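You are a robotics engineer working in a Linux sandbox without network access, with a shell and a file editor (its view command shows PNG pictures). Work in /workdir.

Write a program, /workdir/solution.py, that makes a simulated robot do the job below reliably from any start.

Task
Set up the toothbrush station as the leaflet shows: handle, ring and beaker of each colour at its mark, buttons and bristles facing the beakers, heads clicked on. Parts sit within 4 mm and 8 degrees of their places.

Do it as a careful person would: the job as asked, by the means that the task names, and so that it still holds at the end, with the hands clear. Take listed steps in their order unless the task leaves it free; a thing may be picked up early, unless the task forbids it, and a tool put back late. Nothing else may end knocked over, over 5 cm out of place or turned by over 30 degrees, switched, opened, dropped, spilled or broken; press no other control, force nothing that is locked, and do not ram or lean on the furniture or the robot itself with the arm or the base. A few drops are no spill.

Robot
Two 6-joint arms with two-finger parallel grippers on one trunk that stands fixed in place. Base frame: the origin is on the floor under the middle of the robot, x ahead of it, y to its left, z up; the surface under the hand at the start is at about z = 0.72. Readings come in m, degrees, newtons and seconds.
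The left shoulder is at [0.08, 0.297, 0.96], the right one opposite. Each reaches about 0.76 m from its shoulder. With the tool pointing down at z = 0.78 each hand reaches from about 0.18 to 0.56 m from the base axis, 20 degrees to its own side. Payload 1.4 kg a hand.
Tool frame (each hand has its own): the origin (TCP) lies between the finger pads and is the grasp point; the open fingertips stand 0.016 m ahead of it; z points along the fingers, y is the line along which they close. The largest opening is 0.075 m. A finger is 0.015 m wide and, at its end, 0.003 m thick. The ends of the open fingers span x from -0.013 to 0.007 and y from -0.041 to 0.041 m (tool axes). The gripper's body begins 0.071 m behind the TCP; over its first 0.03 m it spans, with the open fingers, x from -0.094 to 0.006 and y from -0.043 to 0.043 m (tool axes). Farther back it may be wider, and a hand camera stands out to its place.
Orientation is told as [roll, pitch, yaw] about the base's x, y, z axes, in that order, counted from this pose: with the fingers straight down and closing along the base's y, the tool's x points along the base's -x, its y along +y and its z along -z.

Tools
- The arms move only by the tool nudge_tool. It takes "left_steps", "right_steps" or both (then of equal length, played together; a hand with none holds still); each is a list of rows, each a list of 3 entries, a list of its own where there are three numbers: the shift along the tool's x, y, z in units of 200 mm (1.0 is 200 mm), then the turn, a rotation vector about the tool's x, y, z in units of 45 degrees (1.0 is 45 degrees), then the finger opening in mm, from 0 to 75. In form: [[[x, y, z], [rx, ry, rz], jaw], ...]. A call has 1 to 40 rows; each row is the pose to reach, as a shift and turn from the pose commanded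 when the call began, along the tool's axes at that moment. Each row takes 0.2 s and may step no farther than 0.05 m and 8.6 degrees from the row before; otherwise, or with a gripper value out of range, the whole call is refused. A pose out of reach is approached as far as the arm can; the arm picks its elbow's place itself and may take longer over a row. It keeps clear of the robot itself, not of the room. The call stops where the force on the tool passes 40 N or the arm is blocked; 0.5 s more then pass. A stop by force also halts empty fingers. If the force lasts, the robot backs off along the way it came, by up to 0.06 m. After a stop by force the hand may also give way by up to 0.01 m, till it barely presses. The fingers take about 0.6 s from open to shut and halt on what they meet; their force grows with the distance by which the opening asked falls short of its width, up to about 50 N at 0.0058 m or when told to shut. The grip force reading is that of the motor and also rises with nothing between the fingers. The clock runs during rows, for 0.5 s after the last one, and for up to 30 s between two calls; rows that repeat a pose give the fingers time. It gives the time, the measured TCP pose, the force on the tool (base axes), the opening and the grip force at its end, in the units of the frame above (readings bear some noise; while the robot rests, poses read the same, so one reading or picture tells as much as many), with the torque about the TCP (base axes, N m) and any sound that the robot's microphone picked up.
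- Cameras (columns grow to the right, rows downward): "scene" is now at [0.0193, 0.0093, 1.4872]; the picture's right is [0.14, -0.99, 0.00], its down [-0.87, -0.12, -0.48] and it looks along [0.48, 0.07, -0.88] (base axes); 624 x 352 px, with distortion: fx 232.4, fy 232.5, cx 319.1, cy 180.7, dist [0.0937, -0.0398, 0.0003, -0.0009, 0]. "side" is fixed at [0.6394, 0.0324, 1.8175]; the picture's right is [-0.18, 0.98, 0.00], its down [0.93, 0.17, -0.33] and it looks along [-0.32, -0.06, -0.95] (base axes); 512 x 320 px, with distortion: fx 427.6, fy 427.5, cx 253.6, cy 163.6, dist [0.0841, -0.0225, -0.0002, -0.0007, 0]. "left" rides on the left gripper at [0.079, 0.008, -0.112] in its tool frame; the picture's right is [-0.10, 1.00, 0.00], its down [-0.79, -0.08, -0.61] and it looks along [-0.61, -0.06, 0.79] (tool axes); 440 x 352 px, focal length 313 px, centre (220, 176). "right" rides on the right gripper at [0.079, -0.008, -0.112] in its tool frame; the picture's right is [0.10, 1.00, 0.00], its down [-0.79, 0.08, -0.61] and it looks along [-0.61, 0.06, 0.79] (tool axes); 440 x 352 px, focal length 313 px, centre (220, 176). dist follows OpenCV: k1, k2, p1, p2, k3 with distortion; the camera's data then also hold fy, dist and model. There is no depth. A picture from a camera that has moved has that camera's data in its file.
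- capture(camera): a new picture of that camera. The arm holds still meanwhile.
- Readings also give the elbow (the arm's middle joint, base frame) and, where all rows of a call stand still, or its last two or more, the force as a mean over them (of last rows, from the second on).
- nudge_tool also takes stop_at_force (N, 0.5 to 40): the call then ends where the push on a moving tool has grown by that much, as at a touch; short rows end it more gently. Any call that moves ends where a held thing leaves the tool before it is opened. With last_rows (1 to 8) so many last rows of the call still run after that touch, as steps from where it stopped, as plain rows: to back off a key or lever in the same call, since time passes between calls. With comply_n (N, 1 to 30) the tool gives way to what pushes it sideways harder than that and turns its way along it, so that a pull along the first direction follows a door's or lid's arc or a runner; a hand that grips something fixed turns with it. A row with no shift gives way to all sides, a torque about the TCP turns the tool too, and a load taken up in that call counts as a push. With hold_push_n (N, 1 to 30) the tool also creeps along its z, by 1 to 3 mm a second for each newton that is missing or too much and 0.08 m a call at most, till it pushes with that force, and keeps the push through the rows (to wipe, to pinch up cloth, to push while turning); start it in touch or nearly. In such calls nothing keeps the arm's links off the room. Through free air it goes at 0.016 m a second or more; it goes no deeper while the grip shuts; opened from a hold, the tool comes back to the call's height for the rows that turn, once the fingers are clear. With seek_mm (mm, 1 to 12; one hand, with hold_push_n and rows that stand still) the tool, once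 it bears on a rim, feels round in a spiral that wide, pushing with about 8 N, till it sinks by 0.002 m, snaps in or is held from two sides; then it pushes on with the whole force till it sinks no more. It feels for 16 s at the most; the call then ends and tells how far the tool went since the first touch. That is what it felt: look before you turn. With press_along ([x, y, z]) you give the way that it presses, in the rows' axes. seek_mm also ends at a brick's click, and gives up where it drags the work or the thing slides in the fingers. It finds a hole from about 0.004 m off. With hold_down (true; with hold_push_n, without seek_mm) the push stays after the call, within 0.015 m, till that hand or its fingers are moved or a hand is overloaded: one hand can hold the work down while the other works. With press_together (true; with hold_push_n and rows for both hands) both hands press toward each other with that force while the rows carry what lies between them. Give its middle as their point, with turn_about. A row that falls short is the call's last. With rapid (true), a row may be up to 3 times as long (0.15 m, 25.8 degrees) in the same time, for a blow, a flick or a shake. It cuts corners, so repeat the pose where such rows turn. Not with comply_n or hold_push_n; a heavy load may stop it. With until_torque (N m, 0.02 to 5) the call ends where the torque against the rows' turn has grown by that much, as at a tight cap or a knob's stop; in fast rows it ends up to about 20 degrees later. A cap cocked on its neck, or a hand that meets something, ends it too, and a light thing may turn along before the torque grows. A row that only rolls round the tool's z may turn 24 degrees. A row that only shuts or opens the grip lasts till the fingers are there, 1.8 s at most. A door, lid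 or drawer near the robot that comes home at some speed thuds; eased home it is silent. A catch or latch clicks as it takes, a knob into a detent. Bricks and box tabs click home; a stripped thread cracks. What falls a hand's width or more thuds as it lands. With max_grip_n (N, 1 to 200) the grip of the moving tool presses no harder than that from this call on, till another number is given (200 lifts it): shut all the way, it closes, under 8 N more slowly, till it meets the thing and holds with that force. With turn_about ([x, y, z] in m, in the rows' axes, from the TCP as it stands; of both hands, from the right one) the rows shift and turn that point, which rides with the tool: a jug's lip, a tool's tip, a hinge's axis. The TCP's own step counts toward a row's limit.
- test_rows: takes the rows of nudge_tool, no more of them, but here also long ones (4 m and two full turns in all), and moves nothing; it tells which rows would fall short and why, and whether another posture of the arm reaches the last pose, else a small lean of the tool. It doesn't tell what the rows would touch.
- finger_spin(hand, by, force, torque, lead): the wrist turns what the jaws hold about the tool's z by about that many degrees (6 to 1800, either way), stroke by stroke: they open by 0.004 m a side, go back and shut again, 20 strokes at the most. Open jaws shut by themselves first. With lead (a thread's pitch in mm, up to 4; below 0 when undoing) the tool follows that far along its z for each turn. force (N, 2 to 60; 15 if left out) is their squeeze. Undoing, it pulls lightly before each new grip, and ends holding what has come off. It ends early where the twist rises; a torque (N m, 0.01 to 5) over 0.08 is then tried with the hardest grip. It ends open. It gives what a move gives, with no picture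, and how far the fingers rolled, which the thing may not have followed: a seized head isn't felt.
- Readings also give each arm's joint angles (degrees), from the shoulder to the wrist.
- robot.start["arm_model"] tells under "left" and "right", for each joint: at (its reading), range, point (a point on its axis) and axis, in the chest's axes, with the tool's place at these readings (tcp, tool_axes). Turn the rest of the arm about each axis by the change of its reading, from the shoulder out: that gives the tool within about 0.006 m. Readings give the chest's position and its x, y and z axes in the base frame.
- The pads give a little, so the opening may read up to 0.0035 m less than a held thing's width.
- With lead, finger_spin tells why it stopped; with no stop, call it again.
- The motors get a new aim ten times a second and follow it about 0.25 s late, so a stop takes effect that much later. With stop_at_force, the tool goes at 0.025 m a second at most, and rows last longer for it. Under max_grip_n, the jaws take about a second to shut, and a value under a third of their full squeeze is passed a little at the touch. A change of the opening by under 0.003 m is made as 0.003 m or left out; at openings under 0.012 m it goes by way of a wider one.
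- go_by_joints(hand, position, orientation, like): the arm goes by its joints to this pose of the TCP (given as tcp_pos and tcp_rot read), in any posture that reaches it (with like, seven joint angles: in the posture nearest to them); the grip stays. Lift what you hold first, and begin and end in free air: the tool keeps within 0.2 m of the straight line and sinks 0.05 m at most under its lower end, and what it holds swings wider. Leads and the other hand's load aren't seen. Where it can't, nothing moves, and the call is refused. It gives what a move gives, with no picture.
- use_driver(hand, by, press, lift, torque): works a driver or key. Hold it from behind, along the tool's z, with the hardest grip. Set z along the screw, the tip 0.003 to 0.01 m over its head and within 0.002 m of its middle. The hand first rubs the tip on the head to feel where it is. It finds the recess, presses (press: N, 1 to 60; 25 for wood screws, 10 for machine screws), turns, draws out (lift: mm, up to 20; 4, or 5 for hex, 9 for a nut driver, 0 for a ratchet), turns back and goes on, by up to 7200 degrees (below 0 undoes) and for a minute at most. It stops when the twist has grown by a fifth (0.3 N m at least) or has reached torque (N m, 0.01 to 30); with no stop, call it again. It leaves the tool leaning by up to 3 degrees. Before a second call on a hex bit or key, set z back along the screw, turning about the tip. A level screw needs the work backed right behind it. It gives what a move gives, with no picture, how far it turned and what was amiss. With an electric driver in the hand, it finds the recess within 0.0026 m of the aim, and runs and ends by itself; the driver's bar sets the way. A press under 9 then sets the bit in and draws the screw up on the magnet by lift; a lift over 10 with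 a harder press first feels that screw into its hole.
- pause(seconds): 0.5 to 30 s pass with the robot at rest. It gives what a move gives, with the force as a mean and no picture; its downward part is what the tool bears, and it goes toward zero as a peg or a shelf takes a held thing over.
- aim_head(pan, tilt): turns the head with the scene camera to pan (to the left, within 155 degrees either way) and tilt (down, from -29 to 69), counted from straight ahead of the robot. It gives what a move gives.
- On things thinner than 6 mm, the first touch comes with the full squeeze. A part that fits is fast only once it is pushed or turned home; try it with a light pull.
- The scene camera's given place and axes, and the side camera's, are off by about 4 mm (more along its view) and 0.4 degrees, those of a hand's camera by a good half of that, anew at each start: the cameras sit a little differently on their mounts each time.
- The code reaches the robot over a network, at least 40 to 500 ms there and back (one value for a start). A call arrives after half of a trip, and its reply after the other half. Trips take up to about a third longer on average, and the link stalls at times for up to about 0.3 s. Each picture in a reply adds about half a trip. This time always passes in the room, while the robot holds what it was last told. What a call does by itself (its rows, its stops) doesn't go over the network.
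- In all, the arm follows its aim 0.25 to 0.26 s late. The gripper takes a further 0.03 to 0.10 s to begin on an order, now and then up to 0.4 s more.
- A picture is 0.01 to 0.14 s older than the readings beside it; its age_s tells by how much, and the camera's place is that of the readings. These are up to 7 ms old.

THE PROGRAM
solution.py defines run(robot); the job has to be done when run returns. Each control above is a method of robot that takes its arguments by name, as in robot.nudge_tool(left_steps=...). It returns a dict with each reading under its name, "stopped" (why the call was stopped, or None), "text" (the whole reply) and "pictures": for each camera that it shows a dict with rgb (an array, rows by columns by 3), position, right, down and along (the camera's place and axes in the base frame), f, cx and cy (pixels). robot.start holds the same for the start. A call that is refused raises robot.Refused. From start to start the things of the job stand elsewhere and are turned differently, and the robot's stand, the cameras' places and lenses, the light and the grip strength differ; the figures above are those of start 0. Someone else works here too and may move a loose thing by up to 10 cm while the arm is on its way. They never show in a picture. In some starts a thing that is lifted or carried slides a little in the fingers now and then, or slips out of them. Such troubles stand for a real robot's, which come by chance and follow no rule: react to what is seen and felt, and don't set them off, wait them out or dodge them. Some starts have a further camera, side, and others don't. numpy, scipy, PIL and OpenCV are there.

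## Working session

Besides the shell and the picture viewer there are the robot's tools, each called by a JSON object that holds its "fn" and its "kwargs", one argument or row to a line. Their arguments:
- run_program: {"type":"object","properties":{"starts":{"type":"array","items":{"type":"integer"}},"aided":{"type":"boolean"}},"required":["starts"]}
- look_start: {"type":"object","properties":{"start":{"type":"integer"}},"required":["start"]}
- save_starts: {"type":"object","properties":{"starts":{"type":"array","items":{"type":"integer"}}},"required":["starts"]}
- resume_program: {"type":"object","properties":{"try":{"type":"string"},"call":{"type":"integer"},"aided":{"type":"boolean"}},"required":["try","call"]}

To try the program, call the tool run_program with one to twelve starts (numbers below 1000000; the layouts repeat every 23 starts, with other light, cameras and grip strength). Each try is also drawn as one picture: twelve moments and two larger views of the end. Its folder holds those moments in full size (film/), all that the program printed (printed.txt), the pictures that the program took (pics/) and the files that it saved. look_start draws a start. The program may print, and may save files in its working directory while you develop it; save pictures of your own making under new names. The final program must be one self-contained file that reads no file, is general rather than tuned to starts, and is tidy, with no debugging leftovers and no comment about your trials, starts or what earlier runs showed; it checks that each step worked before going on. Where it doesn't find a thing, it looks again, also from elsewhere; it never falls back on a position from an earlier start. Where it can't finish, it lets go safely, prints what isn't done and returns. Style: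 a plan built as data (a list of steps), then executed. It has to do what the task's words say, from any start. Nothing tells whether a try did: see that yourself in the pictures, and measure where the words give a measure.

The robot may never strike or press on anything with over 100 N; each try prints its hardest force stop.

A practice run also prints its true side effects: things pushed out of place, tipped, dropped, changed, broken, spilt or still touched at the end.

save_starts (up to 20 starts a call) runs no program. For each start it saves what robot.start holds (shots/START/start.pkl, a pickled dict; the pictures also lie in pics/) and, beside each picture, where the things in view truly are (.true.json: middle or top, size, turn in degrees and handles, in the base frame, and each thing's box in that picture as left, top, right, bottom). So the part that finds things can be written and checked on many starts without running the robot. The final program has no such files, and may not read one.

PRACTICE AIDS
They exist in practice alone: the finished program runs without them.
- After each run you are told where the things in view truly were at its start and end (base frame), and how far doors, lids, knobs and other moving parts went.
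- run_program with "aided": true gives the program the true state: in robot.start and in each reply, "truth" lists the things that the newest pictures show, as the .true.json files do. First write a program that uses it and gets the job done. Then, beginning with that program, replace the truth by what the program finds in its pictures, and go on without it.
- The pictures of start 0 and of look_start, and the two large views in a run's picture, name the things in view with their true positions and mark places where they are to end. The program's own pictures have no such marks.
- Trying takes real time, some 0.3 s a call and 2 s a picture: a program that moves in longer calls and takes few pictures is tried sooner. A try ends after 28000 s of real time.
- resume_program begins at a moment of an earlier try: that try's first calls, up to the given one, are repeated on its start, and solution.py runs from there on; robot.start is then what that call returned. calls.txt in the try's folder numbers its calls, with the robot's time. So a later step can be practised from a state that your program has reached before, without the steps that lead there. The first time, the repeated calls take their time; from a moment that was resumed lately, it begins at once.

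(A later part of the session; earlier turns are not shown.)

{"fn": "run_program", "kwargs": {
  "starts": [1000,1001,1002,1003,1004,1005,1006,1007,1008,1009,1010,1011],
  "aided": false
}}

```text
start 1000: the program ran to its end; ended at 1601 s after 651 calls; force stops 0; side effects: none; picture: runs/048_start1000/film.png
truly, at the start (base frame, m): toothbrush station base middle [0.379, 0.076, 0.737], turned -173.0 degrees; blue brush handle middle [0.469, 0.374, 0.796], turned -90.0 degrees; blue marker ring middle [0.255, 0.443, 0.729], turned 149.0 degrees; pink brush handle middle [0.47, 0.498, 0.796], turned -90.0 degrees; pink marker ring middle [0.284, 0.348, 0.729], turned -81.0 degrees; green brush handle middle [0.469, 0.312, 0.796], turned -90.0 degrees; green marker ring middle [0.248, 0.512, 0.729], turned -145.0 degrees; yellow brush handle middle [0.47, 0.436, 0.796], turned -90.0 degrees; yellow marker ring middle [0.331, 0.396, 0.729], turned 49.0 degrees; blue rinsing beaker middle [0.378, -0.267, 0.764], turned -90.0 degrees; pink rinsing beaker middle [0.284, -0.157, 0.764], turned -90.0 degrees; green rinsing beaker middle [0.379, -0.157, 0.764], turned -90.0 degrees; yellow rinsing beaker middle [0.283, -0.267, 0.764], turned -90.0 degrees; mint toothpaste dispenser middle [0.471, -0.288, 0.779], turned -90.0 degrees; sand timer middle [0.471, -0.213, 0.766], turned -90.0 degrees; orange toothpaste dispenser middle [0.472, -0.138, 0.779], turned -90.0 degrees
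truly, at the end (base frame, m): toothbrush station base middle [0.387, 0.096, 0.737], turned -90.0 degrees; blue brush handle middle [0.427, 0.207, 0.801], turned -90.0 degrees; blue marker ring middle [0.428, 0.207, 0.85], turned 157.0 degrees; pink brush handle middle [0.427, 0.133, 0.801], turned -91.0 degrees; pink marker ring middle [0.427, 0.132, 0.85], turned -170.0 degrees; green brush handle middle [0.427, 0.059, 0.801], turned -90.0 degrees; green marker ring middle [0.426, 0.059, 0.85], turned -158.0 degrees; yellow brush handle middle [0.426, -0.016, 0.801], turned -90.0 degrees; yellow marker ring middle [0.426, -0.016, 0.85], turned 75.0 degrees; blue rinsing beaker middle [0.36, 0.207, 0.769], turned -31.0 degrees; pink rinsing beaker middle [0.36, 0.134, 0.769], turned -160.0 degrees; green rinsing beaker middle [0.359, 0.059, 0.769], turned -61.0 degrees; yellow rinsing beaker middle [0.359, -0.014, 0.769], turned -121.0 degrees; mint toothpaste dispenser middle [0.428, 0.17, 0.784], turned -117.0 degrees; sand timer middle [0.427, 0.096, 0.771], turned -135.0 degrees; orange toothpaste dispenser middle [0.427, 0.022, 0.784], turned -67.0 degrees
Not done: set in the yellow head (there is no clear grasp of the yellow head)

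start 1001: the program ran to its end; ended at 1717 s after 715 calls; force stops 0; side effects: none; picture: runs/048_start1001/film.png
truly, at the start (base frame, m): toothbrush station base middle [0.545, 0.096, 0.737], turned -103.0 degrees; blue brush handle middle [0.62, 0.384, 0.796], turned -90.0 degrees; blue marker ring middle [0.417, 0.423, 0.729], turned -81.0 degrees; pink brush handle middle [0.62, 0.508, 0.796], turned -90.0 degrees; pink marker ring middle [0.432, 0.34, 0.729], turned -100.0 degrees; green brush handle middle [0.62, 0.322, 0.796], turned -90.0 degrees; green marker ring middle [0.447, 0.477, 0.729], turned 101.0 degrees; yellow brush handle middle [0.62, 0.446, 0.796], turned -90.0 degrees; yellow marker ring middle [0.461, 0.402, 0.729], turned 162.0 degrees; blue rinsing beaker middle [0.535, -0.27, 0.764], turned -90.0 degrees; pink rinsing beaker middle [0.44, -0.16, 0.764], turned -90.0 degrees; green rinsing beaker middle [0.535, -0.16, 0.764], turned -90.0 degrees; yellow rinsing beaker middle [0.44, -0.27, 0.764], turned -90.0 degrees; mint toothpaste dispenser middle [0.628, -0.29, 0.779], turned -90.0 degrees; sand timer middle [0.628, -0.215, 0.766], turned -90.0 degrees; orange toothpaste dispenser middle [0.628, -0.14, 0.779], turned -90.0 degrees
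truly, at the end (base frame, m): toothbrush station base middle [0.448, 0.094, 0.737], turned -89.0 degrees; blue brush handle middle [0.486, 0.206, 0.801], turned -89.0 degrees; blue marker ring middle [0.487, 0.206, 0.85], turned -79.0 degrees; pink brush handle middle [0.488, 0.132, 0.801], turned -89.0 degrees; pink marker ring middle [0.488, 0.131, 0.85], turned -179.0 degrees; green brush handle middle [0.489, 0.058, 0.801], turned -89.0 degrees; green marker ring middle [0.489, 0.057, 0.85], turned 81.0 degrees; yellow brush handle middle [0.49, -0.016, 0.801], turned -89.0 degrees; yellow marker ring middle [0.49, -0.016, 0.85], turned 161.0 degrees; blue rinsing beaker middle [0.419, 0.205, 0.769], turned -149.0 degrees; pink rinsing beaker middle [0.421, 0.132, 0.769], turned -46.0 degrees; green rinsing beaker middle [0.42, 0.056, 0.769], turned -67.0 degrees; yellow rinsing beaker middle [0.423, -0.016, 0.769], turned -67.0 degrees; mint toothpaste dispenser middle [0.488, 0.169, 0.784], turned -107.0 degrees; sand timer middle [0.489, 0.095, 0.771], turned -136.0 degrees; orange toothpaste dispenser middle [0.49, 0.021, 0.784], turned -75.0 degrees

start 1002: the program ran to its end; ended at 1499 s after 674 calls; force stops 0; side effects: none; picture: runs/048_start1002/film.png
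truly, at the start (base frame, m): toothbrush station base middle [0.549, -0.004, 0.737], turned -91.0 degrees; blue brush handle middle [0.57, 0.284, 0.796], turned -90.0 degrees; blue marker ring middle [0.431, 0.372, 0.729], turned -99.0 degrees; pink brush handle middle [0.57, 0.408, 0.796], turned -90.0 degrees; pink marker ring middle [0.39, 0.222, 0.729], turned -90.0 degrees; green brush handle middle [0.57, 0.222, 0.796], turned -90.0 degrees; green marker ring middle [0.428, 0.421, 0.729], turned 66.0 degrees; yellow brush handle middle [0.57, 0.346, 0.796], turned -90.0 degrees; yellow marker ring middle [0.437, 0.241, 0.729], turned -43.0 degrees; blue rinsing beaker middle [0.485, -0.37, 0.764], turned -90.0 degrees; pink rinsing beaker middle [0.39, -0.26, 0.764], turned -90.0 degrees; green rinsing beaker middle [0.485, -0.26, 0.764], turned -90.0 degrees; yellow rinsing beaker middle [0.39, -0.37, 0.764], turned -90.0 degrees; mint toothpaste dispenser middle [0.578, -0.39, 0.779], turned -90.0 degrees; sand timer middle [0.578, -0.315, 0.766], turned -90.0 degrees; orange toothpaste dispenser middle [0.578, -0.24, 0.779], turned -90.0 degrees
truly, at the end (base frame, m): toothbrush station base middle [0.443, -0.002, 0.737], turned -94.0 degrees; blue brush handle middle [0.49, 0.106, 0.801], turned -94.0 degrees; blue marker ring middle [0.489, 0.106, 0.85], turned -70.0 degrees; pink brush handle middle [0.485, 0.032, 0.801], turned -94.0 degrees; pink marker ring middle [0.485, 0.031, 0.85], turned -93.0 degrees; green brush handle middle [0.48, -0.042, 0.801], turned -94.0 degrees; green marker ring middle [0.48, -0.042, 0.85], turned 98.0 degrees; yellow brush handle middle [0.475, -0.116, 0.801], turned -94.0 degrees; yellow marker ring middle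 [0.475, -0.116, 0.85], turned -77.0 degrees; blue rinsing beaker middle [0.422, 0.11, 0.769], turned -114.0 degrees; pink rinsing beaker middle [0.418, 0.037, 0.769], turned -133.0 degrees; green rinsing beaker middle [0.413, -0.037, 0.769], turned -74.0 degrees; yellow rinsing beaker middle [0.408, -0.111, 0.769], turned -83.0 degrees; mint toothpaste dispenser middle [0.488, 0.07, 0.784], turned -105.0 degrees; sand timer middle [0.483, -0.004, 0.771], turned -144.0 degrees; orange toothpaste dispenser middle [0.478, -0.078, 0.784], turned -74.0 degrees

start 1003: the program ran to its end; ended at 1692 s after 700 calls; force stops 0; side effects: none; picture: runs/048_start1003/film.png
truly, at the start (base frame, m): toothbrush station base middle [0.402, 0.055, 0.737], turned -83.0 degrees; blue brush handle middle [0.47, 0.334, 0.796], turned -90.0 degrees; blue marker ring middle [0.312, 0.399, 0.729], turned -176.0 degrees; pink brush handle middle [0.47, 0.458, 0.796], turned -90.0 degrees; pink marker ring middle [0.29, 0.272, 0.729], turned -90.0 degrees; green brush handle middle [0.47, 0.272, 0.796], turned -90.0 degrees; green marker ring middle [0.331, 0.482, 0.729], turned -29.0 degrees; yellow brush handle middle [0.47, 0.396, 0.796], turned -90.0 degrees; yellow marker ring middle [0.28, 0.347, 0.729], turned -170.0 degrees; blue rinsing beaker middle [0.385, -0.32, 0.764], turned -90.0 degrees; pink rinsing beaker middle [0.29, -0.21, 0.764], turned -90.0 degrees; green rinsing beaker middle [0.385, -0.21, 0.764], turned -90.0 degrees; yellow rinsing beaker middle [0.29, -0.32, 0.764], turned -90.0 degrees; mint toothpaste dispenser middle [0.478, -0.34, 0.779], turned -90.0 degrees; sand timer middle [0.437, -0.152, 0.766], turned 4.0 degrees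; orange toothpaste dispenser middle [0.478, -0.19, 0.779], turned -90.0 degrees
truly, at the end (base frame, m): toothbrush station base middle [0.402, 0.055, 0.737], turned -83.0 degrees; blue brush handle middle [0.427, 0.17, 0.801], turned -83.0 degrees; blue marker ring middle [0.427, 0.17, 0.85], turned 167.0 degrees; pink brush handle middle [0.436, 0.097, 0.801], turned -83.0 degrees; pink marker ring middle [0.436, 0.097, 0.85], turned -134.0 degrees; green brush handle middle [0.446, 0.023, 0.801], turned -83.0 degrees; green marker ring middle [0.445, 0.023, 0.85], turned -16.0 degrees; yellow brush handle middle [0.455, -0.05, 0.801], turned -83.0 degrees; yellow marker ring middle [0.455, -0.05, 0.85], turned -116.0 degrees; blue rinsing beaker middle [0.361, 0.163, 0.769], turned -102.0 degrees; pink rinsing beaker middle [0.369, 0.087, 0.769], turned -144.0 degrees; green rinsing beaker middle [0.38, 0.016, 0.769], turned -63.0 degrees; yellow rinsing beaker middle [0.389, -0.059, 0.769], turned -123.0 degrees; mint toothpaste dispenser middle [0.432, 0.134, 0.784], turned -115.0 degrees; sand timer middle [0.442, 0.061, 0.771], turned 32.0 degrees; orange toothpaste dispenser middle [0.451, -0.013, 0.784], turned -61.0 degrees

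start 1004: the program ran to its end; ended at 1575 s after 693 calls; force stops 0; side effects: none; picture: runs/048_start1004/film.png
truly, at the start (base frame, m): toothbrush station base middle [0.513, -0.054, 0.737], turned -80.0 degrees; blue brush handle middle [0.57, 0.234, 0.796], turned -90.0 degrees; blue marker ring middle [0.388, 0.333, 0.729], turned -166.0 degrees; pink brush handle middle [0.57, 0.358, 0.796], turned -90.0 degrees; pink marker ring middle [0.351, 0.197, 0.729], turned -144.0 degrees; green brush handle middle [0.57, 0.172, 0.796], turned -90.0 degrees; green marker ring middle [0.423, 0.375, 0.729], turned -133.0 degrees; yellow brush handle middle [0.57, 0.296, 0.796], turned -90.0 degrees; yellow marker ring middle [0.424, 0.261, 0.729], turned -53.0 degrees; blue rinsing beaker middle [0.478, -0.42, 0.764], turned -91.0 degrees; pink rinsing beaker middle [0.385, -0.308, 0.764], turned -91.0 degrees; green rinsing beaker middle [0.48, -0.31, 0.764], turned -91.0 degrees; yellow rinsing beaker middle [0.383, -0.418, 0.764], turned -91.0 degrees; mint toothpaste dispenser middle [0.57, -0.443, 0.779], turned -91.0 degrees; sand timer middle [0.605, -0.356, 0.767], turned -27.0 degrees; orange toothpaste dispenser middle [0.574, -0.293, 0.779], turned -91.0 degrees
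truly, at the end (base frame, m): toothbrush station base middle [0.413, -0.033, 0.737], turned -91.0 degrees; blue brush handle middle [0.454, 0.078, 0.801], turned -91.0 degrees; pink brush handle middle [0.453, 0.004, 0.801], turned -91.0 degrees; green brush handle middle [0.452, -0.07, 0.801], turned -91.0 degrees; green marker ring middle [0.452, -0.07, 0.85], turned 157.0 degrees; yellow brush handle middle [0.451, -0.144, 0.801], turned -91.0 degrees; yellow marker ring middle [0.451, -0.145, 0.85], turned -73.0 degrees; blue rinsing beaker middle [0.386, 0.078, 0.769], turned -118.0 degrees; pink rinsing beaker middle [0.386, 0.005, 0.769], turned -78.0 degrees; green rinsing beaker middle [0.385, -0.069, 0.769], turned -68.0 degrees; yellow rinsing beaker middle [0.384, -0.143, 0.769], turned -68.0 degrees; mint toothpaste dispenser middle [0.454, 0.041, 0.784], turned -101.0 degrees; sand timer middle [0.452, -0.033, 0.771], turned 21.0 degrees; orange toothpaste dispenser middle [0.452, -0.107, 0.784], turned -71.0 degrees; brush head middle [0.449, -0.144, 0.889], turned -89.0 degrees; brush head middle [0.451, 0.004, 0.889], turned -92.0 degrees

start 1005: the program ran to its end; ended at 1740 s after 717 calls; force stops 0; side effects: none; picture: runs/048_start1005/film.png
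truly, at the start (base frame, m): toothbrush station base middle [0.484, -0.004, 0.737], turned -86.0 degrees; blue brush handle middle [0.52, 0.284, 0.796], turned -90.0 degrees; blue marker ring middle [0.298, 0.354, 0.729], turned -180.0 degrees; pink brush handle middle [0.52, 0.408, 0.796], turned -90.0 degrees; pink marker ring middle [0.318, 0.244, 0.729], turned 145.0 degrees; green brush handle middle [0.52, 0.222, 0.796], turned -90.0 degrees; green marker ring middle [0.34, 0.408, 0.729], turned -90.0 degrees; yellow brush handle middle [0.52, 0.346, 0.796], turned -90.0 degrees; yellow marker ring middle [0.366, 0.261, 0.729], turned 65.0 degrees; blue rinsing beaker middle [0.435, -0.37, 0.764], turned -90.0 degrees; pink rinsing beaker middle [0.34, -0.26, 0.764], turned -90.0 degrees; green rinsing beaker middle [0.435, -0.26, 0.764], turned -90.0 degrees; yellow rinsing beaker middle [0.34, -0.37, 0.764], turned -90.0 degrees; mint toothpaste dispenser middle [0.528, -0.39, 0.779], turned -90.0 degrees; sand timer middle [0.528, -0.315, 0.766], turned -90.0 degrees; orange toothpaste dispenser middle [0.528, -0.24, 0.779], turned -90.0 degrees
truly, at the end (base frame, m): toothbrush station base middle [0.445, 0.004, 0.737], turned -88.0 degrees; blue brush handle middle [0.482, 0.116, 0.801], turned -89.0 degrees; blue marker ring middle [0.482, 0.116, 0.85], turned 169.0 degrees; pink brush handle middle [0.483, 0.042, 0.801], turned -89.0 degrees; green brush handle middle [0.485, -0.032, 0.801], turned -89.0 degrees; green marker ring middle [0.485, -0.032, 0.85], turned -88.0 degrees; yellow brush handle middle [0.487, -0.106, 0.801], turned -89.0 degrees; yellow marker ring middle [0.488, -0.106, 0.85], turned 20.0 degrees; blue rinsing beaker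 middle [0.415, 0.114, 0.769], turned -107.0 degrees; pink rinsing beaker middle [0.416, 0.039, 0.769], turned -125.0 degrees; green rinsing beaker middle [0.419, -0.034, 0.769], turned -49.0 degrees; yellow rinsing beaker middle [0.421, -0.107, 0.769], turned -99.0 degrees; mint toothpaste dispenser middle [0.483, 0.08, 0.784], turned -98.0 degrees; sand timer middle [0.485, 0.006, 0.771], turned -139.0 degrees; orange toothpaste dispenser middle [0.487, -0.068, 0.784], turned -71.0 degrees; brush head middle [0.485, -0.106, 0.889], turned -85.0 degrees

start 1006: the program ran to its end; ended at 1623 s after 710 calls; force stops 0; side effects: none; picture: runs/048_start1006/film.png
truly, at the start (base frame, m): toothbrush station base middle [0.516, -0.024, 0.737], turned 4.0 degrees; blue brush handle middle [0.618, 0.239, 0.796], turned -90.0 degrees; blue marker ring middle [0.477, 0.294, 0.729], turned 106.0 degrees; pink brush handle middle [0.617, 0.363, 0.796], turned -90.0 degrees; pink marker ring middle [0.424, 0.204, 0.729], turned 14.0 degrees; green brush handle middle [0.618, 0.177, 0.796], turned -90.0 degrees; green marker ring middle [0.46, 0.357, 0.729], turned 38.0 degrees; yellow brush handle middle [0.617, 0.301, 0.796], turned -90.0 degrees; yellow marker ring middle [0.429, 0.248, 0.729], turned -169.0 degrees; blue rinsing beaker middle [0.535, -0.42, 0.764], turned -90.0 degrees; pink rinsing beaker middle [0.44, -0.31, 0.764], turned -90.0 degrees; green rinsing beaker middle [0.535, -0.31, 0.764], turned -90.0 degrees; yellow rinsing beaker middle [0.44, -0.42, 0.764], turned -90.0 degrees; mint toothpaste dispenser middle [0.628, -0.44, 0.779], turned -90.0 degrees; sand timer middle [0.661, -0.352, 0.767], turned 47.0 degrees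; orange toothpaste dispenser middle [0.628, -0.29, 0.779], turned -90.0 degrees
truly, at the end (base frame, m): toothbrush station base middle [0.403, -0.041, 0.737], turned -91.0 degrees; blue brush handle middle [0.444, 0.07, 0.801], turned -90.0 degrees; blue marker ring middle [0.443, 0.069, 0.85], turned 96.0 degrees; pink brush handle middle [0.443, -0.004, 0.801], turned -91.0 degrees; pink marker ring middle [0.443, -0.005, 0.85], turned 19.0 degrees; green brush handle middle [0.442, -0.079, 0.801], turned -91.0 degrees; green marker ring middle [0.442, -0.079, 0.85], turned 24.0 degrees; yellow brush handle middle [0.441, -0.152, 0.801], turned -91.0 degrees; yellow marker ring middle [0.441, -0.152, 0.85], turned -143.0 degrees; blue rinsing beaker middle [0.377, 0.07, 0.769], turned -112.0 degrees; pink rinsing beaker middle [0.376, -0.004, 0.769], turned -57.0 degrees; green rinsing beaker middle [0.374, -0.077, 0.769], turned -69.0 degrees; yellow rinsing beaker middle [0.374, -0.151, 0.769], turned -68.0 degrees; mint toothpaste dispenser middle [0.444, 0.033, 0.784], turned -101.0 degrees; sand timer middle [0.443, -0.041, 0.771], turned 98.0 degrees; orange toothpaste dispenser middle [0.442, -0.115, 0.784], turned -69.0 degrees

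start 1007: the program ran to its end; ended at 1683 s after 739 calls; force stops 0; side effects: none; picture: runs/048_start1007/film.png
truly, at the start (base frame, m): toothbrush station base middle [0.438, -0.055, 0.737], turned -90.0 degrees; blue brush handle middle [0.47, 0.234, 0.796], turned -90.0 degrees; blue marker ring middle [0.225, 0.268, 0.724], turned -156.0 degrees; pink brush handle middle [0.47, 0.358, 0.796], turned -90.0 degrees; pink marker ring middle [0.335, 0.19, 0.729], turned 117.0 degrees; green brush handle middle [0.47, 0.172, 0.796], turned -90.0 degrees; green marker ring middle [0.25, 0.322, 0.729], turned -126.0 degrees; yellow brush handle middle [0.47, 0.296, 0.796], turned -90.0 degrees; yellow marker ring middle [0.262, 0.231, 0.729], turned 93.0 degrees; blue rinsing beaker middle [0.385, -0.42, 0.764], turned -90.0 degrees; pink rinsing beaker middle [0.29, -0.31, 0.764], turned -90.0 degrees; green rinsing beaker middle [0.385, -0.31, 0.764], turned -90.0 degrees; yellow rinsing beaker middle [0.29, -0.42, 0.764], turned -90.0 degrees; mint toothpaste dispenser middle [0.478, -0.44, 0.779], turned -90.0 degrees; sand timer middle [0.478, -0.365, 0.766], turned -90.0 degrees; orange toothpaste dispenser middle [0.478, -0.29, 0.779], turned -90.0 degrees
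truly, at the end (base frame, m): toothbrush station base middle [0.406, -0.041, 0.737], turned -90.0 degrees; blue brush handle middle [0.445, 0.07, 0.801], turned -90.0 degrees; blue marker ring middle [0.445, 0.07, 0.85], turned -8.0 degrees; pink brush handle middle [0.445, -0.004, 0.801], turned -90.0 degrees; pink marker ring middle [0.445, -0.005, 0.85], turned 155.0 degrees; green brush handle middle [0.446, -0.078, 0.801], turned -90.0 degrees; green marker ring middle [0.446, -0.078, 0.85], turned -58.0 degrees; yellow brush handle middle [0.446, -0.152, 0.801], turned -91.0 degrees; yellow marker ring middle [0.446, -0.153, 0.85], turned 141.0 degrees; blue rinsing beaker middle [0.378, 0.071, 0.769], turned -109.0 degrees; pink rinsing beaker middle [0.378, -0.004, 0.769], turned -129.0 degrees; green rinsing beaker middle [0.379, -0.078, 0.769], turned -130.0 degrees; yellow rinsing beaker middle [0.379, -0.152, 0.769], turned -99.0 degrees; mint toothpaste dispenser middle [0.446, 0.034, 0.784], turned -99.0 degrees; sand timer middle [0.446, -0.04, 0.771], turned -41.0 degrees; orange toothpaste dispenser middle [0.446, -0.114, 0.784], turned -55.0 degrees

start 1008: the program ran to its end; ended at 1796 s after 720 calls; force stops 0; side effects: none; picture: runs/048_start1008/film.png
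truly, at the start (base frame, m): toothbrush station base middle [0.423, 0.049, 0.737], turned -71.0 degrees; blue brush handle middle [0.52, 0.334, 0.796], turned -90.0 degrees; blue marker ring middle [0.299, 0.401, 0.729], turned 140.0 degrees; pink brush handle middle [0.52, 0.458, 0.796], turned -90.0 degrees; pink marker ring middle [0.298, 0.311, 0.729], turned -94.0 degrees; green brush handle middle [0.52, 0.272, 0.796], turned -90.0 degrees; green marker ring middle [0.316, 0.494, 0.73], turned 135.0 degrees; yellow brush handle middle [0.52, 0.396, 0.796], turned -90.0 degrees; yellow marker ring middle [0.367, 0.372, 0.729], turned 20.0 degrees; blue rinsing beaker middle [0.435, -0.32, 0.764], turned -90.0 degrees; pink rinsing beaker middle [0.34, -0.21, 0.764], turned -90.0 degrees; green rinsing beaker middle [0.435, -0.21, 0.764], turned -90.0 degrees; yellow rinsing beaker middle [0.34, -0.32, 0.764], turned -90.0 degrees; mint toothpaste dispenser middle [0.528, -0.34, 0.779], turned -90.0 degrees; sand timer middle [0.528, -0.265, 0.766], turned -90.0 degrees; orange toothpaste dispenser middle [0.528, -0.19, 0.779], turned -90.0 degrees
truly, at the end (base frame, m): toothbrush station base middle [0.424, 0.046, 0.737], turned -91.0 degrees; blue brush handle middle [0.465, 0.157, 0.801], turned -91.0 degrees; blue marker ring middle [0.465, 0.156, 0.85], turned 139.0 degrees; pink brush handle middle [0.464, 0.083, 0.801], turned -91.0 degrees; green brush handle middle [0.463, 0.008, 0.801], turned -90.0 degrees; green marker ring middle [0.3, 0.503, 0.73], turned 129.0 degrees; yellow brush handle middle [0.462, -0.065, 0.801], turned -91.0 degrees; yellow marker ring middle [0.462, -0.066, 0.85], turned -47.0 degrees; blue rinsing beaker middle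 [0.398, 0.158, 0.769], turned -110.0 degrees; pink rinsing beaker middle [0.395, 0.085, 0.772], turned -6.0 degrees; green rinsing beaker middle [0.396, 0.01, 0.769], turned -50.0 degrees; yellow rinsing beaker middle [0.395, -0.064, 0.769], turned -120.0 degrees; mint toothpaste dispenser middle [0.465, 0.119, 0.784], turned -108.0 degrees; sand timer middle [0.464, 0.046, 0.771], turned -140.0 degrees; orange toothpaste dispenser middle [0.463, -0.028, 0.784], turned -73.0 degrees; brush head middle [0.46, -0.065, 0.889], turned -93.0 degrees
Not done: set in the green ring (the green ring is stuck in the tray)
Not done: set in the green head (its ring is not in place)

start 1009: the program ran to its end; ended at 1691 s after 682 calls; force stops 0; side effects: none; picture: runs/048_start1009/film.png
truly, at the start (base frame, m): toothbrush station base middle [0.466, 0.01, 0.737], turned -97.0 degrees; blue brush handle middle [0.57, 0.284, 0.796], turned -90.0 degrees; blue marker ring middle [0.355, 0.36, 0.729], turned -81.0 degrees; pink brush handle middle [0.57, 0.408, 0.796], turned -90.0 degrees; pink marker ring middle [0.389, 0.239, 0.729], turned -111.0 degrees; green brush handle middle [0.57, 0.222, 0.796], turned -90.0 degrees; green marker ring middle [0.41, 0.375, 0.729], turned -76.0 degrees; yellow brush handle middle [0.57, 0.346, 0.796], turned -90.0 degrees; yellow marker ring middle [0.423, 0.3, 0.729], turned 156.0 degrees; blue rinsing beaker middle [0.485, -0.37, 0.764], turned -90.0 degrees; pink rinsing beaker middle [0.39, -0.26, 0.764], turned -90.0 degrees; green rinsing beaker middle [0.485, -0.26, 0.764], turned -90.0 degrees; yellow rinsing beaker middle [0.39, -0.37, 0.764], turned -90.0 degrees; mint toothpaste dispenser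 middle [0.578, -0.39, 0.779], turned -90.0 degrees; sand timer middle [0.578, -0.315, 0.766], turned -90.0 degrees; orange toothpaste dispenser middle [0.578, -0.24, 0.779], turned -90.0 degrees
truly, at the end (base frame, m): toothbrush station base middle [0.466, 0.01, 0.737], turned -97.0 degrees; blue brush handle middle [0.52, 0.115, 0.801], turned -97.0 degrees; pink brush handle middle [0.51, 0.041, 0.801], turned -98.0 degrees; pink marker ring middle [0.51, 0.041, 0.85], turned -42.0 degrees; green brush handle middle [0.501, -0.032, 0.801], turned -97.0 degrees; green marker ring middle [0.501, -0.033, 0.85], turned -77.0 degrees; yellow brush handle middle [0.491, -0.105, 0.801], turned -98.0 degrees; yellow marker ring middle [0.492, -0.106, 0.85], turned 141.0 degrees; blue rinsing beaker middle [0.452, 0.124, 0.769], turned -106.0 degrees; pink rinsing beaker middle [0.443, 0.051, 0.769], turned -136.0 degrees; green rinsing beaker middle [0.434, -0.023, 0.769], turned -76.0 degrees; yellow rinsing beaker middle [0.425, -0.096, 0.769], turned -87.0 degrees; mint toothpaste dispenser middle [0.516, 0.078, 0.784], turned -115.0 degrees; sand timer middle [0.506, 0.005, 0.771], turned -144.0 degrees; orange toothpaste dispenser middle [0.497, -0.068, 0.784], turned -77.0 degrees; brush head middle [0.499, -0.032, 0.889], turned -97.0 degrees

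start 1010: the program ran to its end; ended at 1505 s after 679 calls; force stops 0; side effects: none; picture: runs/048_start1010/film.png
truly, at the start (base frame, m): toothbrush station base middle [0.465, -0.001, 0.737], turned -109.0 degrees; blue brush handle middle [0.57, 0.284, 0.796], turned -90.0 degrees; blue marker ring middle [0.353, 0.325, 0.729], turned -169.0 degrees; pink brush handle middle [0.57, 0.408, 0.796], turned -90.0 degrees; pink marker ring middle [0.39, 0.222, 0.729], turned -90.0 degrees; green brush handle middle [0.57, 0.222, 0.796], turned -90.0 degrees; green marker ring middle [0.441, 0.418, 0.729], turned -175.0 degrees; yellow brush handle middle [0.57, 0.346, 0.796], turned -90.0 degrees; yellow marker ring middle [0.428, 0.285, 0.729], turned -20.0 degrees; blue rinsing beaker middle [0.485, -0.37, 0.764], turned -90.0 degrees; pink rinsing beaker middle [0.39, -0.26, 0.764], turned -90.0 degrees; green rinsing beaker middle [0.485, -0.26, 0.764], turned -90.0 degrees; yellow rinsing beaker middle [0.39, -0.37, 0.764], turned -90.0 degrees; mint toothpaste dispenser middle [0.578, -0.39, 0.779], turned -90.0 degrees; sand timer middle [0.578, -0.315, 0.766], turned -90.0 degrees; orange toothpaste dispenser middle [0.578, -0.24, 0.779], turned -90.0 degrees
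truly, at the end (base frame, m): toothbrush station base middle [0.457, 0.005, 0.737], turned -89.0 degrees; blue brush handle middle [0.496, 0.116, 0.801], turned -89.0 degrees; blue marker ring middle [0.496, 0.116, 0.85], turned -168.0 degrees; pink brush handle middle [0.497, 0.042, 0.801], turned -89.0 degrees; pink marker ring middle [0.497, 0.042, 0.85], turned -89.0 degrees; green brush handle middle [0.497, -0.031, 0.801], turned -90.0 degrees; green marker ring middle [0.497, -0.032, 0.85], turned 175.0 degrees; yellow brush handle middle [0.498, -0.106, 0.801], turned -90.0 degrees; yellow marker ring middle [0.498, -0.106, 0.85], turned -51.0 degrees; blue rinsing beaker middle [0.428, 0.116, 0.769], turned -109.0 degrees; pink rinsing beaker middle [0.429, 0.042, 0.769], turned -128.0 degrees; green rinsing beaker middle [0.43, -0.032, 0.769], turned -69.0 degrees; yellow rinsing beaker middle [0.431, -0.106, 0.769], turned -79.0 degrees; mint toothpaste dispenser middle [0.497, 0.08, 0.784], turned -100.0 degrees; sand timer middle [0.498, 0.006, 0.771], turned -140.0 degrees; orange toothpaste dispenser middle [0.499, -0.068, 0.784], turned -67.0 degrees

start 1011: the program ran to its end; ended at 2075 s after 779 calls; force stops 0; side effects: none; picture: runs/048_start1011/film.png
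truly, at the start (base frame, m): toothbrush station base middle [0.492, -0.054, 0.737], turned 118.0 degrees; blue brush handle middle [0.559, 0.235, 0.796], turned -88.0 degrees; blue marker ring middle [0.416, 0.265, 0.729], turned 90.0 degrees; pink brush handle middle [0.556, 0.359, 0.796], turned -88.0 degrees; pink marker ring middle [0.344, 0.163, 0.729], turned 103.0 degrees; green brush handle middle [0.561, 0.173, 0.796], turned -88.0 degrees; green marker ring middle [0.41, 0.376, 0.729], turned 6.0 degrees; yellow marker ring middle [0.355, 0.24, 0.729], turned 12.0 degrees; blue rinsing beaker middle [0.485, -0.42, 0.764], turned -90.0 degrees; pink rinsing beaker middle [0.39, -0.31, 0.764], turned -90.0 degrees; green rinsing beaker middle [0.485, -0.31, 0.764], turned -90.0 degrees; yellow rinsing beaker middle [0.39, -0.42, 0.764], turned -90.0 degrees; mint toothpaste dispenser middle [0.578, -0.44, 0.779], turned -90.0 degrees; sand timer middle [0.578, -0.365, 0.766], turned -90.0 degrees; orange toothpaste dispenser middle [0.578, -0.29, 0.779], turned -90.0 degrees; brush head middle [0.459, 0.356, 0.76], turned -88.0 degrees
truly, at the end (base frame, m): toothbrush station base middle [0.378, -0.052, 0.737], turned -91.0 degrees; blue brush handle middle [0.419, 0.059, 0.801], turned -90.0 degrees; blue marker ring middle [0.419, 0.059, 0.85], turned 50.0 degrees; pink brush handle middle [0.418, -0.015, 0.801], turned -91.0 degrees; pink marker ring middle [0.418, -0.015, 0.85], turned 128.0 degrees; green brush handle middle [0.418, -0.089, 0.801], turned -90.0 degrees; green marker ring middle [0.418, -0.09, 0.85], turned 66.0 degrees; yellow brush handle middle [0.417, -0.163, 0.801], turned -90.0 degrees; yellow marker ring middle [0.417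, -0.163, 0.85], turned -45.0 degrees; blue rinsing beaker middle [0.351, 0.059, 0.769], turned -80.0 degrees; pink rinsing beaker middle [0.352, -0.014, 0.769], turned -70.0 degrees; green rinsing beaker middle [0.351, -0.088, 0.769], turned -51.0 degrees; yellow rinsing beaker middle [0.35, -0.162, 0.769], turned -51.0 degrees; mint toothpaste dispenser middle [0.419, 0.022, 0.784], turned -111.0 degrees; sand timer middle [0.419, -0.052, 0.771], turned -41.0 degrees; orange toothpaste dispenser middle [0.417, -0.127, 0.784], turned -78.0 degrees
```

```bash
cd /workdir; ls runs/048_start1000 runs/048_start1000/film | head -30; ls runs/048_start1000/pics | wc -l; ls runs/048_start1000/pics | tail -5; head -3 runs/048_start1000/calls.txt
```

```text
runs/048_start1000:
calls.txt
film
film.png
pics
printed.txt
solution.py

runs/048_start1000/film:
00_0s.png
01_50s.png
02_99s.png
03_166s.png
04_236s.png
05_385s.png
06_539s.png
07_784s.png
08_920s.png
09_1148s.png
10_1343s.png
11_1601s.png
444
698_right.png
700_left.json
700_left.png
710_left.json
710_left.png
1 2.4 s nudge_tool
2 4.7 s nudge_tool
3 6.1 s aim_head
```

View /workdir/runs/048_start1000/film.png

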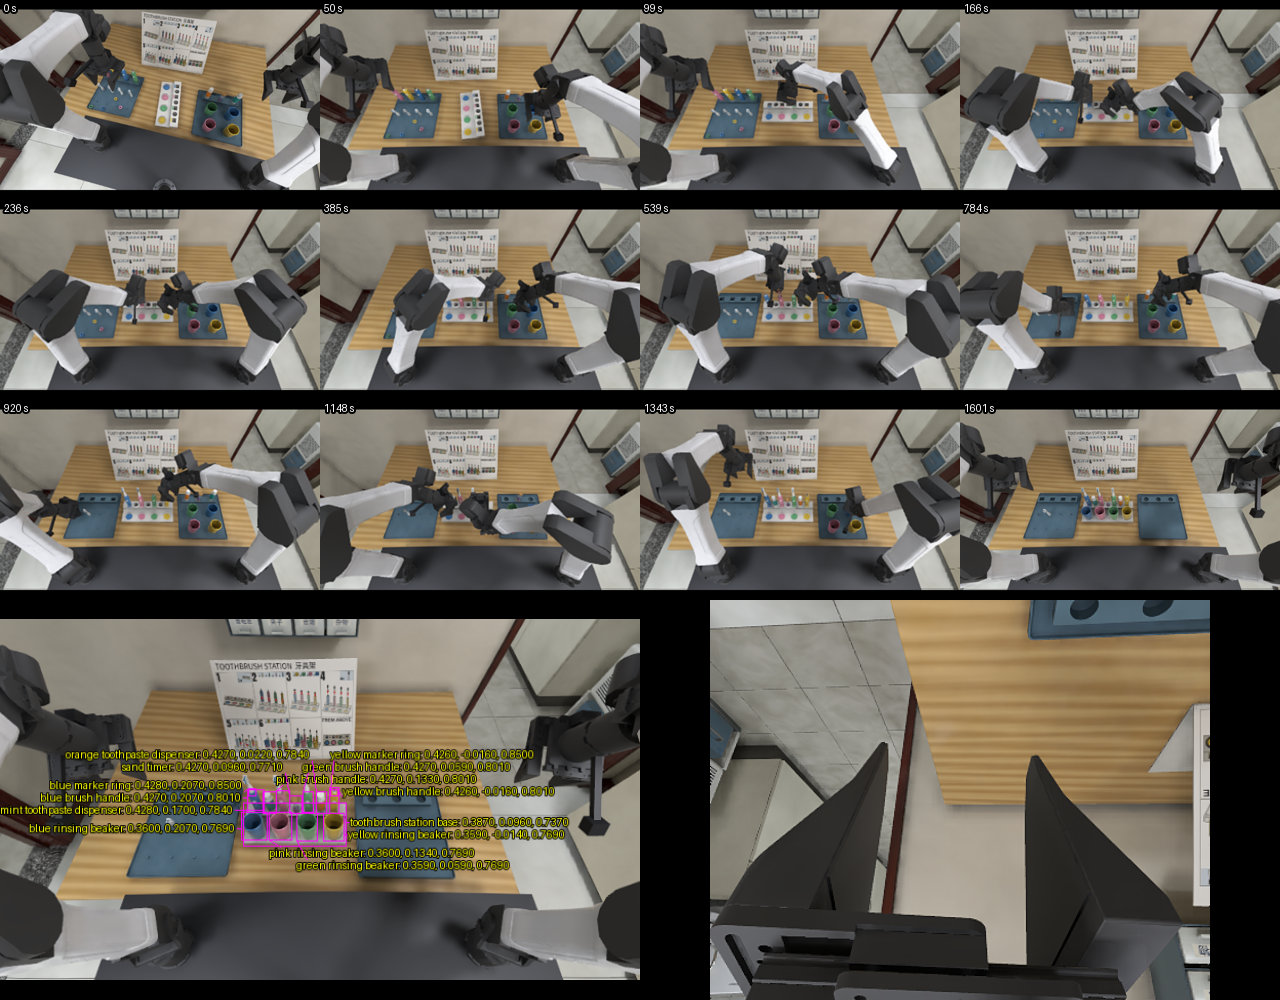

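```bash
cd /workdir && cat > sheet.py <<'EOF'
import sys, glob
from PIL import Image, ImageDraw
cols, scale = int(sys.argv[1]), float(sys.argv[2]); files = sys.argv[3:]
ims = [Image.open(f).convert('RGB') for f in files]
w, h = int(440 * scale), int(352 * scale)
S = Image.new('RGB', (cols * w, -(-len(ims) // cols) * h))
for k, (im, f) in enumerate(zip(ims, files)):
    im = im.resize((w, h), Image.LANCZOS); ImageDraw.Draw(im).text((3, 3), f.split('/')[1][9:] + ' ' + f.split('/')[-1], fill=(255, 255, 0)); S.paste(im, (k % cols * w, k // cols * h))
S.save('v/a.png')
EOF
ls runs/048_start1000/pics/*left.png | awk -F/ '{printf "%s ", substr($4,1,3)}'; echo; awk '$2>900 && $2<1130' runs/048_start1000/calls.txt | awk '{printf "%s:%s%s ", $1,$2,($4=="capture"?"c":"")}'; cat t62.py | head -50; cat sim.py | head -60
```

```text
000 007 010 020 023 025 058 060 064 069 075 079 095 097 101 105 111 115 132 134 138 141 146 150 166 168 172 175 181 185 198 201 207 221 226 230 244 246 248 255 261 265 270 285 287 289 295 309 314 318 335 337 339 345 352 356 360 374 376 378 384 389 393 397 410 412 418 421 426 430 440 442 449 452 457 461 472 474 476 478 480 493 497 500 504 510 517 530 534 537 540 545 553 567 570 573 576 582 590 592 594 607 610 615 622 635 638 643 650 662 665 671 679 692 695 700 710 
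387:900.4 388:900.7c 389:906.2 390:906.4c 391:912.1 392:912.3c 393:916.2 394:919.5 395:922.9 396:925.6 397:928.6 398:928.8c 399:930.5 400:932.9 401:933.1c 402:936.3 403:936.6c 404:948.1 405:950.2 406:950.5c 407:951.0c 408:954.0 409:956.9 410:957.2c 411:960.3 412:960.5c 413:964.2 414:967.1 415:975.3 416:976.5 417:979.4 418:979.6c 419:986.5 420:986.7c 421:989.7 422:989.9c 423:993.2 424:993.5c 425:997.1 426:997.3c 427:1000.8 428:1001.0c 429:1005.4 430:1005.6c 431:1010.0 432:1010.2c 433:1013.8 434:1017.2 435:1017.5c 436:1019.2 437:1022.0 438:1022.2c 439:1027.8 440:1028.0c 441:1038.8 442:1039.9 443:1040.1c 444:1040.6c 445:1054.3 446:1062.3 447:1062.5c 448:1073.0 449:1080.1 450:1080.3c 451:1081.1c 452:1084.0 453:1087.0 454:1087.2c 455:1091.1 456:1091.3c 457:1098.4 458:1101.5 459:1104.3 460:1106.8 461:1108.0 462:1110.9 463:1111.1c 464:1111.5c 465:1115.8 466:1116.0c 467:1122.1 468:1122.3c 469:1126.0 470:1129.3 471:1129.6c from sim import *
dev.Placing.lower=lambda s: s.arm.creep(s.command(0))
dev.rock_loose=lambda *a: None
dev.say=lambda *a:None
for k in (17,3):
    c,R=make(k)
    for a in c.arms: a.park()
    r=base_route(c); b=r[-1] if len(r) else c.base.pose; c.base.local=b
    for part in c.parts:
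        arm=c.arms[KINDS[part.kind].hand]
        dev.plan_grasp(c,arm,part)
        part.restart(holder_of(c,part)[0],holder_of(c,part)[1],spread(sigmas(1,1,1,1))); part.placed=True
    print(k,' | '.join(R.trace))
# offline kinematic run of the planners on the saved layouts
from dev import *
import dev, traceback
LAY=pickle.load(open('layouts.pkl','rb'))
VERB=[False]; CUR=[0]
def say(*a):
    if VERB[0] or "draw out" in a[0]: print(*a)
    pass
dev.say=say
class Fake:
    def __init__(s,k):
        s.start=pickle.load(open(f'shots/{k}/start.pkl','rb')); s.rep={x:v for x,v in s.start.items() if x!='pictures'}; s.t=0; s.pics=0; s.grip={}; s.trace=[]
    def nudge_tool(s,**a):
        for n in('left','right'):
            if n+'_steps' not in a: continue
            arm=[x for x in s.cell.arms if x.name==n][0]; P0=arm.reading_in(s.rep); last=P0
            for r in a[n+'_steps']:
                P=P0@motion(np.r_[np.array(r[1])*45*DEG,np.array(r[0])*200]); w=between(last,P); last=P
                assert np.linalg.norm(w[3:])<50 and np.linalg.norm(w[:3])<8.6*DEG,('row too long',w)
            s.t+=.2*len(a[n+'_steps'])+.8
            s.rep[n+'_tcp_pos']=P[:3,3]/1000; s.rep[n+'_tcp_rot']=Rotation.from_matrix((P@FINGERS_DOWN)[:3,:3]).as_euler('xyz',degrees=True)
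            s.rep[n+'_width']=(r[2] if r[2]>0 else s.grip.get(n,0))/1000
        return dict(s.rep,stopped=None,text='snap',time_s=s.t)
def make(k,base=None):
    R=Fake(k); c=Cell(R); R.cell=c; CUR[0]=R; T=LAY[k]
    for p in [c.base]+c.parts:
        t=[t for n,t in T.items() if p.kind in n and p.colour in n]
        if p.kind=='head':
            h=c.part('handle',p.colour); p.local=frame((hx-92,y0+222+62*BRUSH_COLOURS.index(p.colour),725))@turn(-90)
        elif t: t=t[0]; p.local=frame([t['centre'][0]*1e3,t['centre'][1]*1e3,t['foot_top_z'][0]*1e3])@turn(t['yaw'])
        p.known=True
        if p.name=='yellow handle':
            hs=[c.part('handle',x).pose[:3,3] for x in BRUSH_COLOURS]; hx=np.median([h[0] for h in hs]); y0=round((np.mean([h[1] for h in hs])-315)/50)*50
    for h,t in enumerate(c.trays): t.local=frame((hx-90,y0+315*(1-2*h),720))@turn(-90); t.known=True
    if base is not None: c.base.local=frame((*base[:2],720))@turn(base[2])
    X,Y=np.meshgrid(*c.map_axes,indexing='ij'); c.hx,c.y0=hx,y0
    bare=np.uint8((X>hx-265)&~((abs(Y-y0)>178)&(abs(Y-y0)<456)&(X>hx-237)&(X<hx+62))&~((abs(Y-y0+50)<215)&(X>hx+85+(160+y0-Y)*.16))&(X<hx+330))
    loc=carry(inverse(c.base.pose),np.c_[X.ravel(),Y.ravel(),X.ravel()*0+720]); bare|=(abs(loc[:,:2])<BASE_HALF+8).all(1).reshape(X.shape)
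    bare|=X<hx-260
    c.room=MAP_CELL*(cv2.distanceTransform(bare,cv2.DIST_L2,5)-cv2.distanceTransform(1-bare,cv2.DIST_L2,5))
    far=(bare*X).max(0); c.wall=np.array([(x+10,y,z) for x,y in zip(far[::2],c.map_axes[1][::2]) for z in TABLE+np.arange(0,300,15) if x>500])
    c.brink=np.c_[c.map_axes[1]*0+hx-275,c.map_axes[1]]
    def look(arm,*parts): R.pics+=1; return {p:True for p in (c.base,*parts)}
    c.look=look; c.observe=lambda *a:True; c.view=None
    return c,R
_pg=dev.plan_grasp
def pg(cell,arm,part,seat=None):
    g=_pg(cell,arm,part,seat_of(cell,part) if seat is None else seat)
    if g is None: cell.robot.trace.append('NOGRASP'); return g
    cell.robot.grip[arm.name]=g.width; cell.robot.trace.append(f'{part.colour[:1]}{part.kind[:4]} t{g.tilt} y{g.yaw:.0f}>{g.yaw+g.twist:.0f}'); return g
dev.plan_grasp=pg
if __name__=='__main__':
  for k in map(int,sys.argv[1:]):
    c,R=make(k); t0=time.process_time()
    for a in c.arms: a.park()
    for part in c.parts:
        arm=c.arms[KINDS[part.kind].hand]
        try: pick(c,arm,part); place(c,arm,part)
        except Trouble as e:
            print('  !',k,part.name,e); arm.held=None; arm.jaw=75
```

```bash
cd /workdir && rm -f v/a.png; p=runs/048_start1000/pics; python3 sheet.py 4 0.8 $p/020_left.png $p/023_left.png $p/025_left.png $p/440_left.png $p/472_left.png $p/474_left.png $p/476_left.png $p/478_left.png $p/590_left.png $p/592_left.png $p/700_left.png $p/710_left.png
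```

```text
(no output)
```

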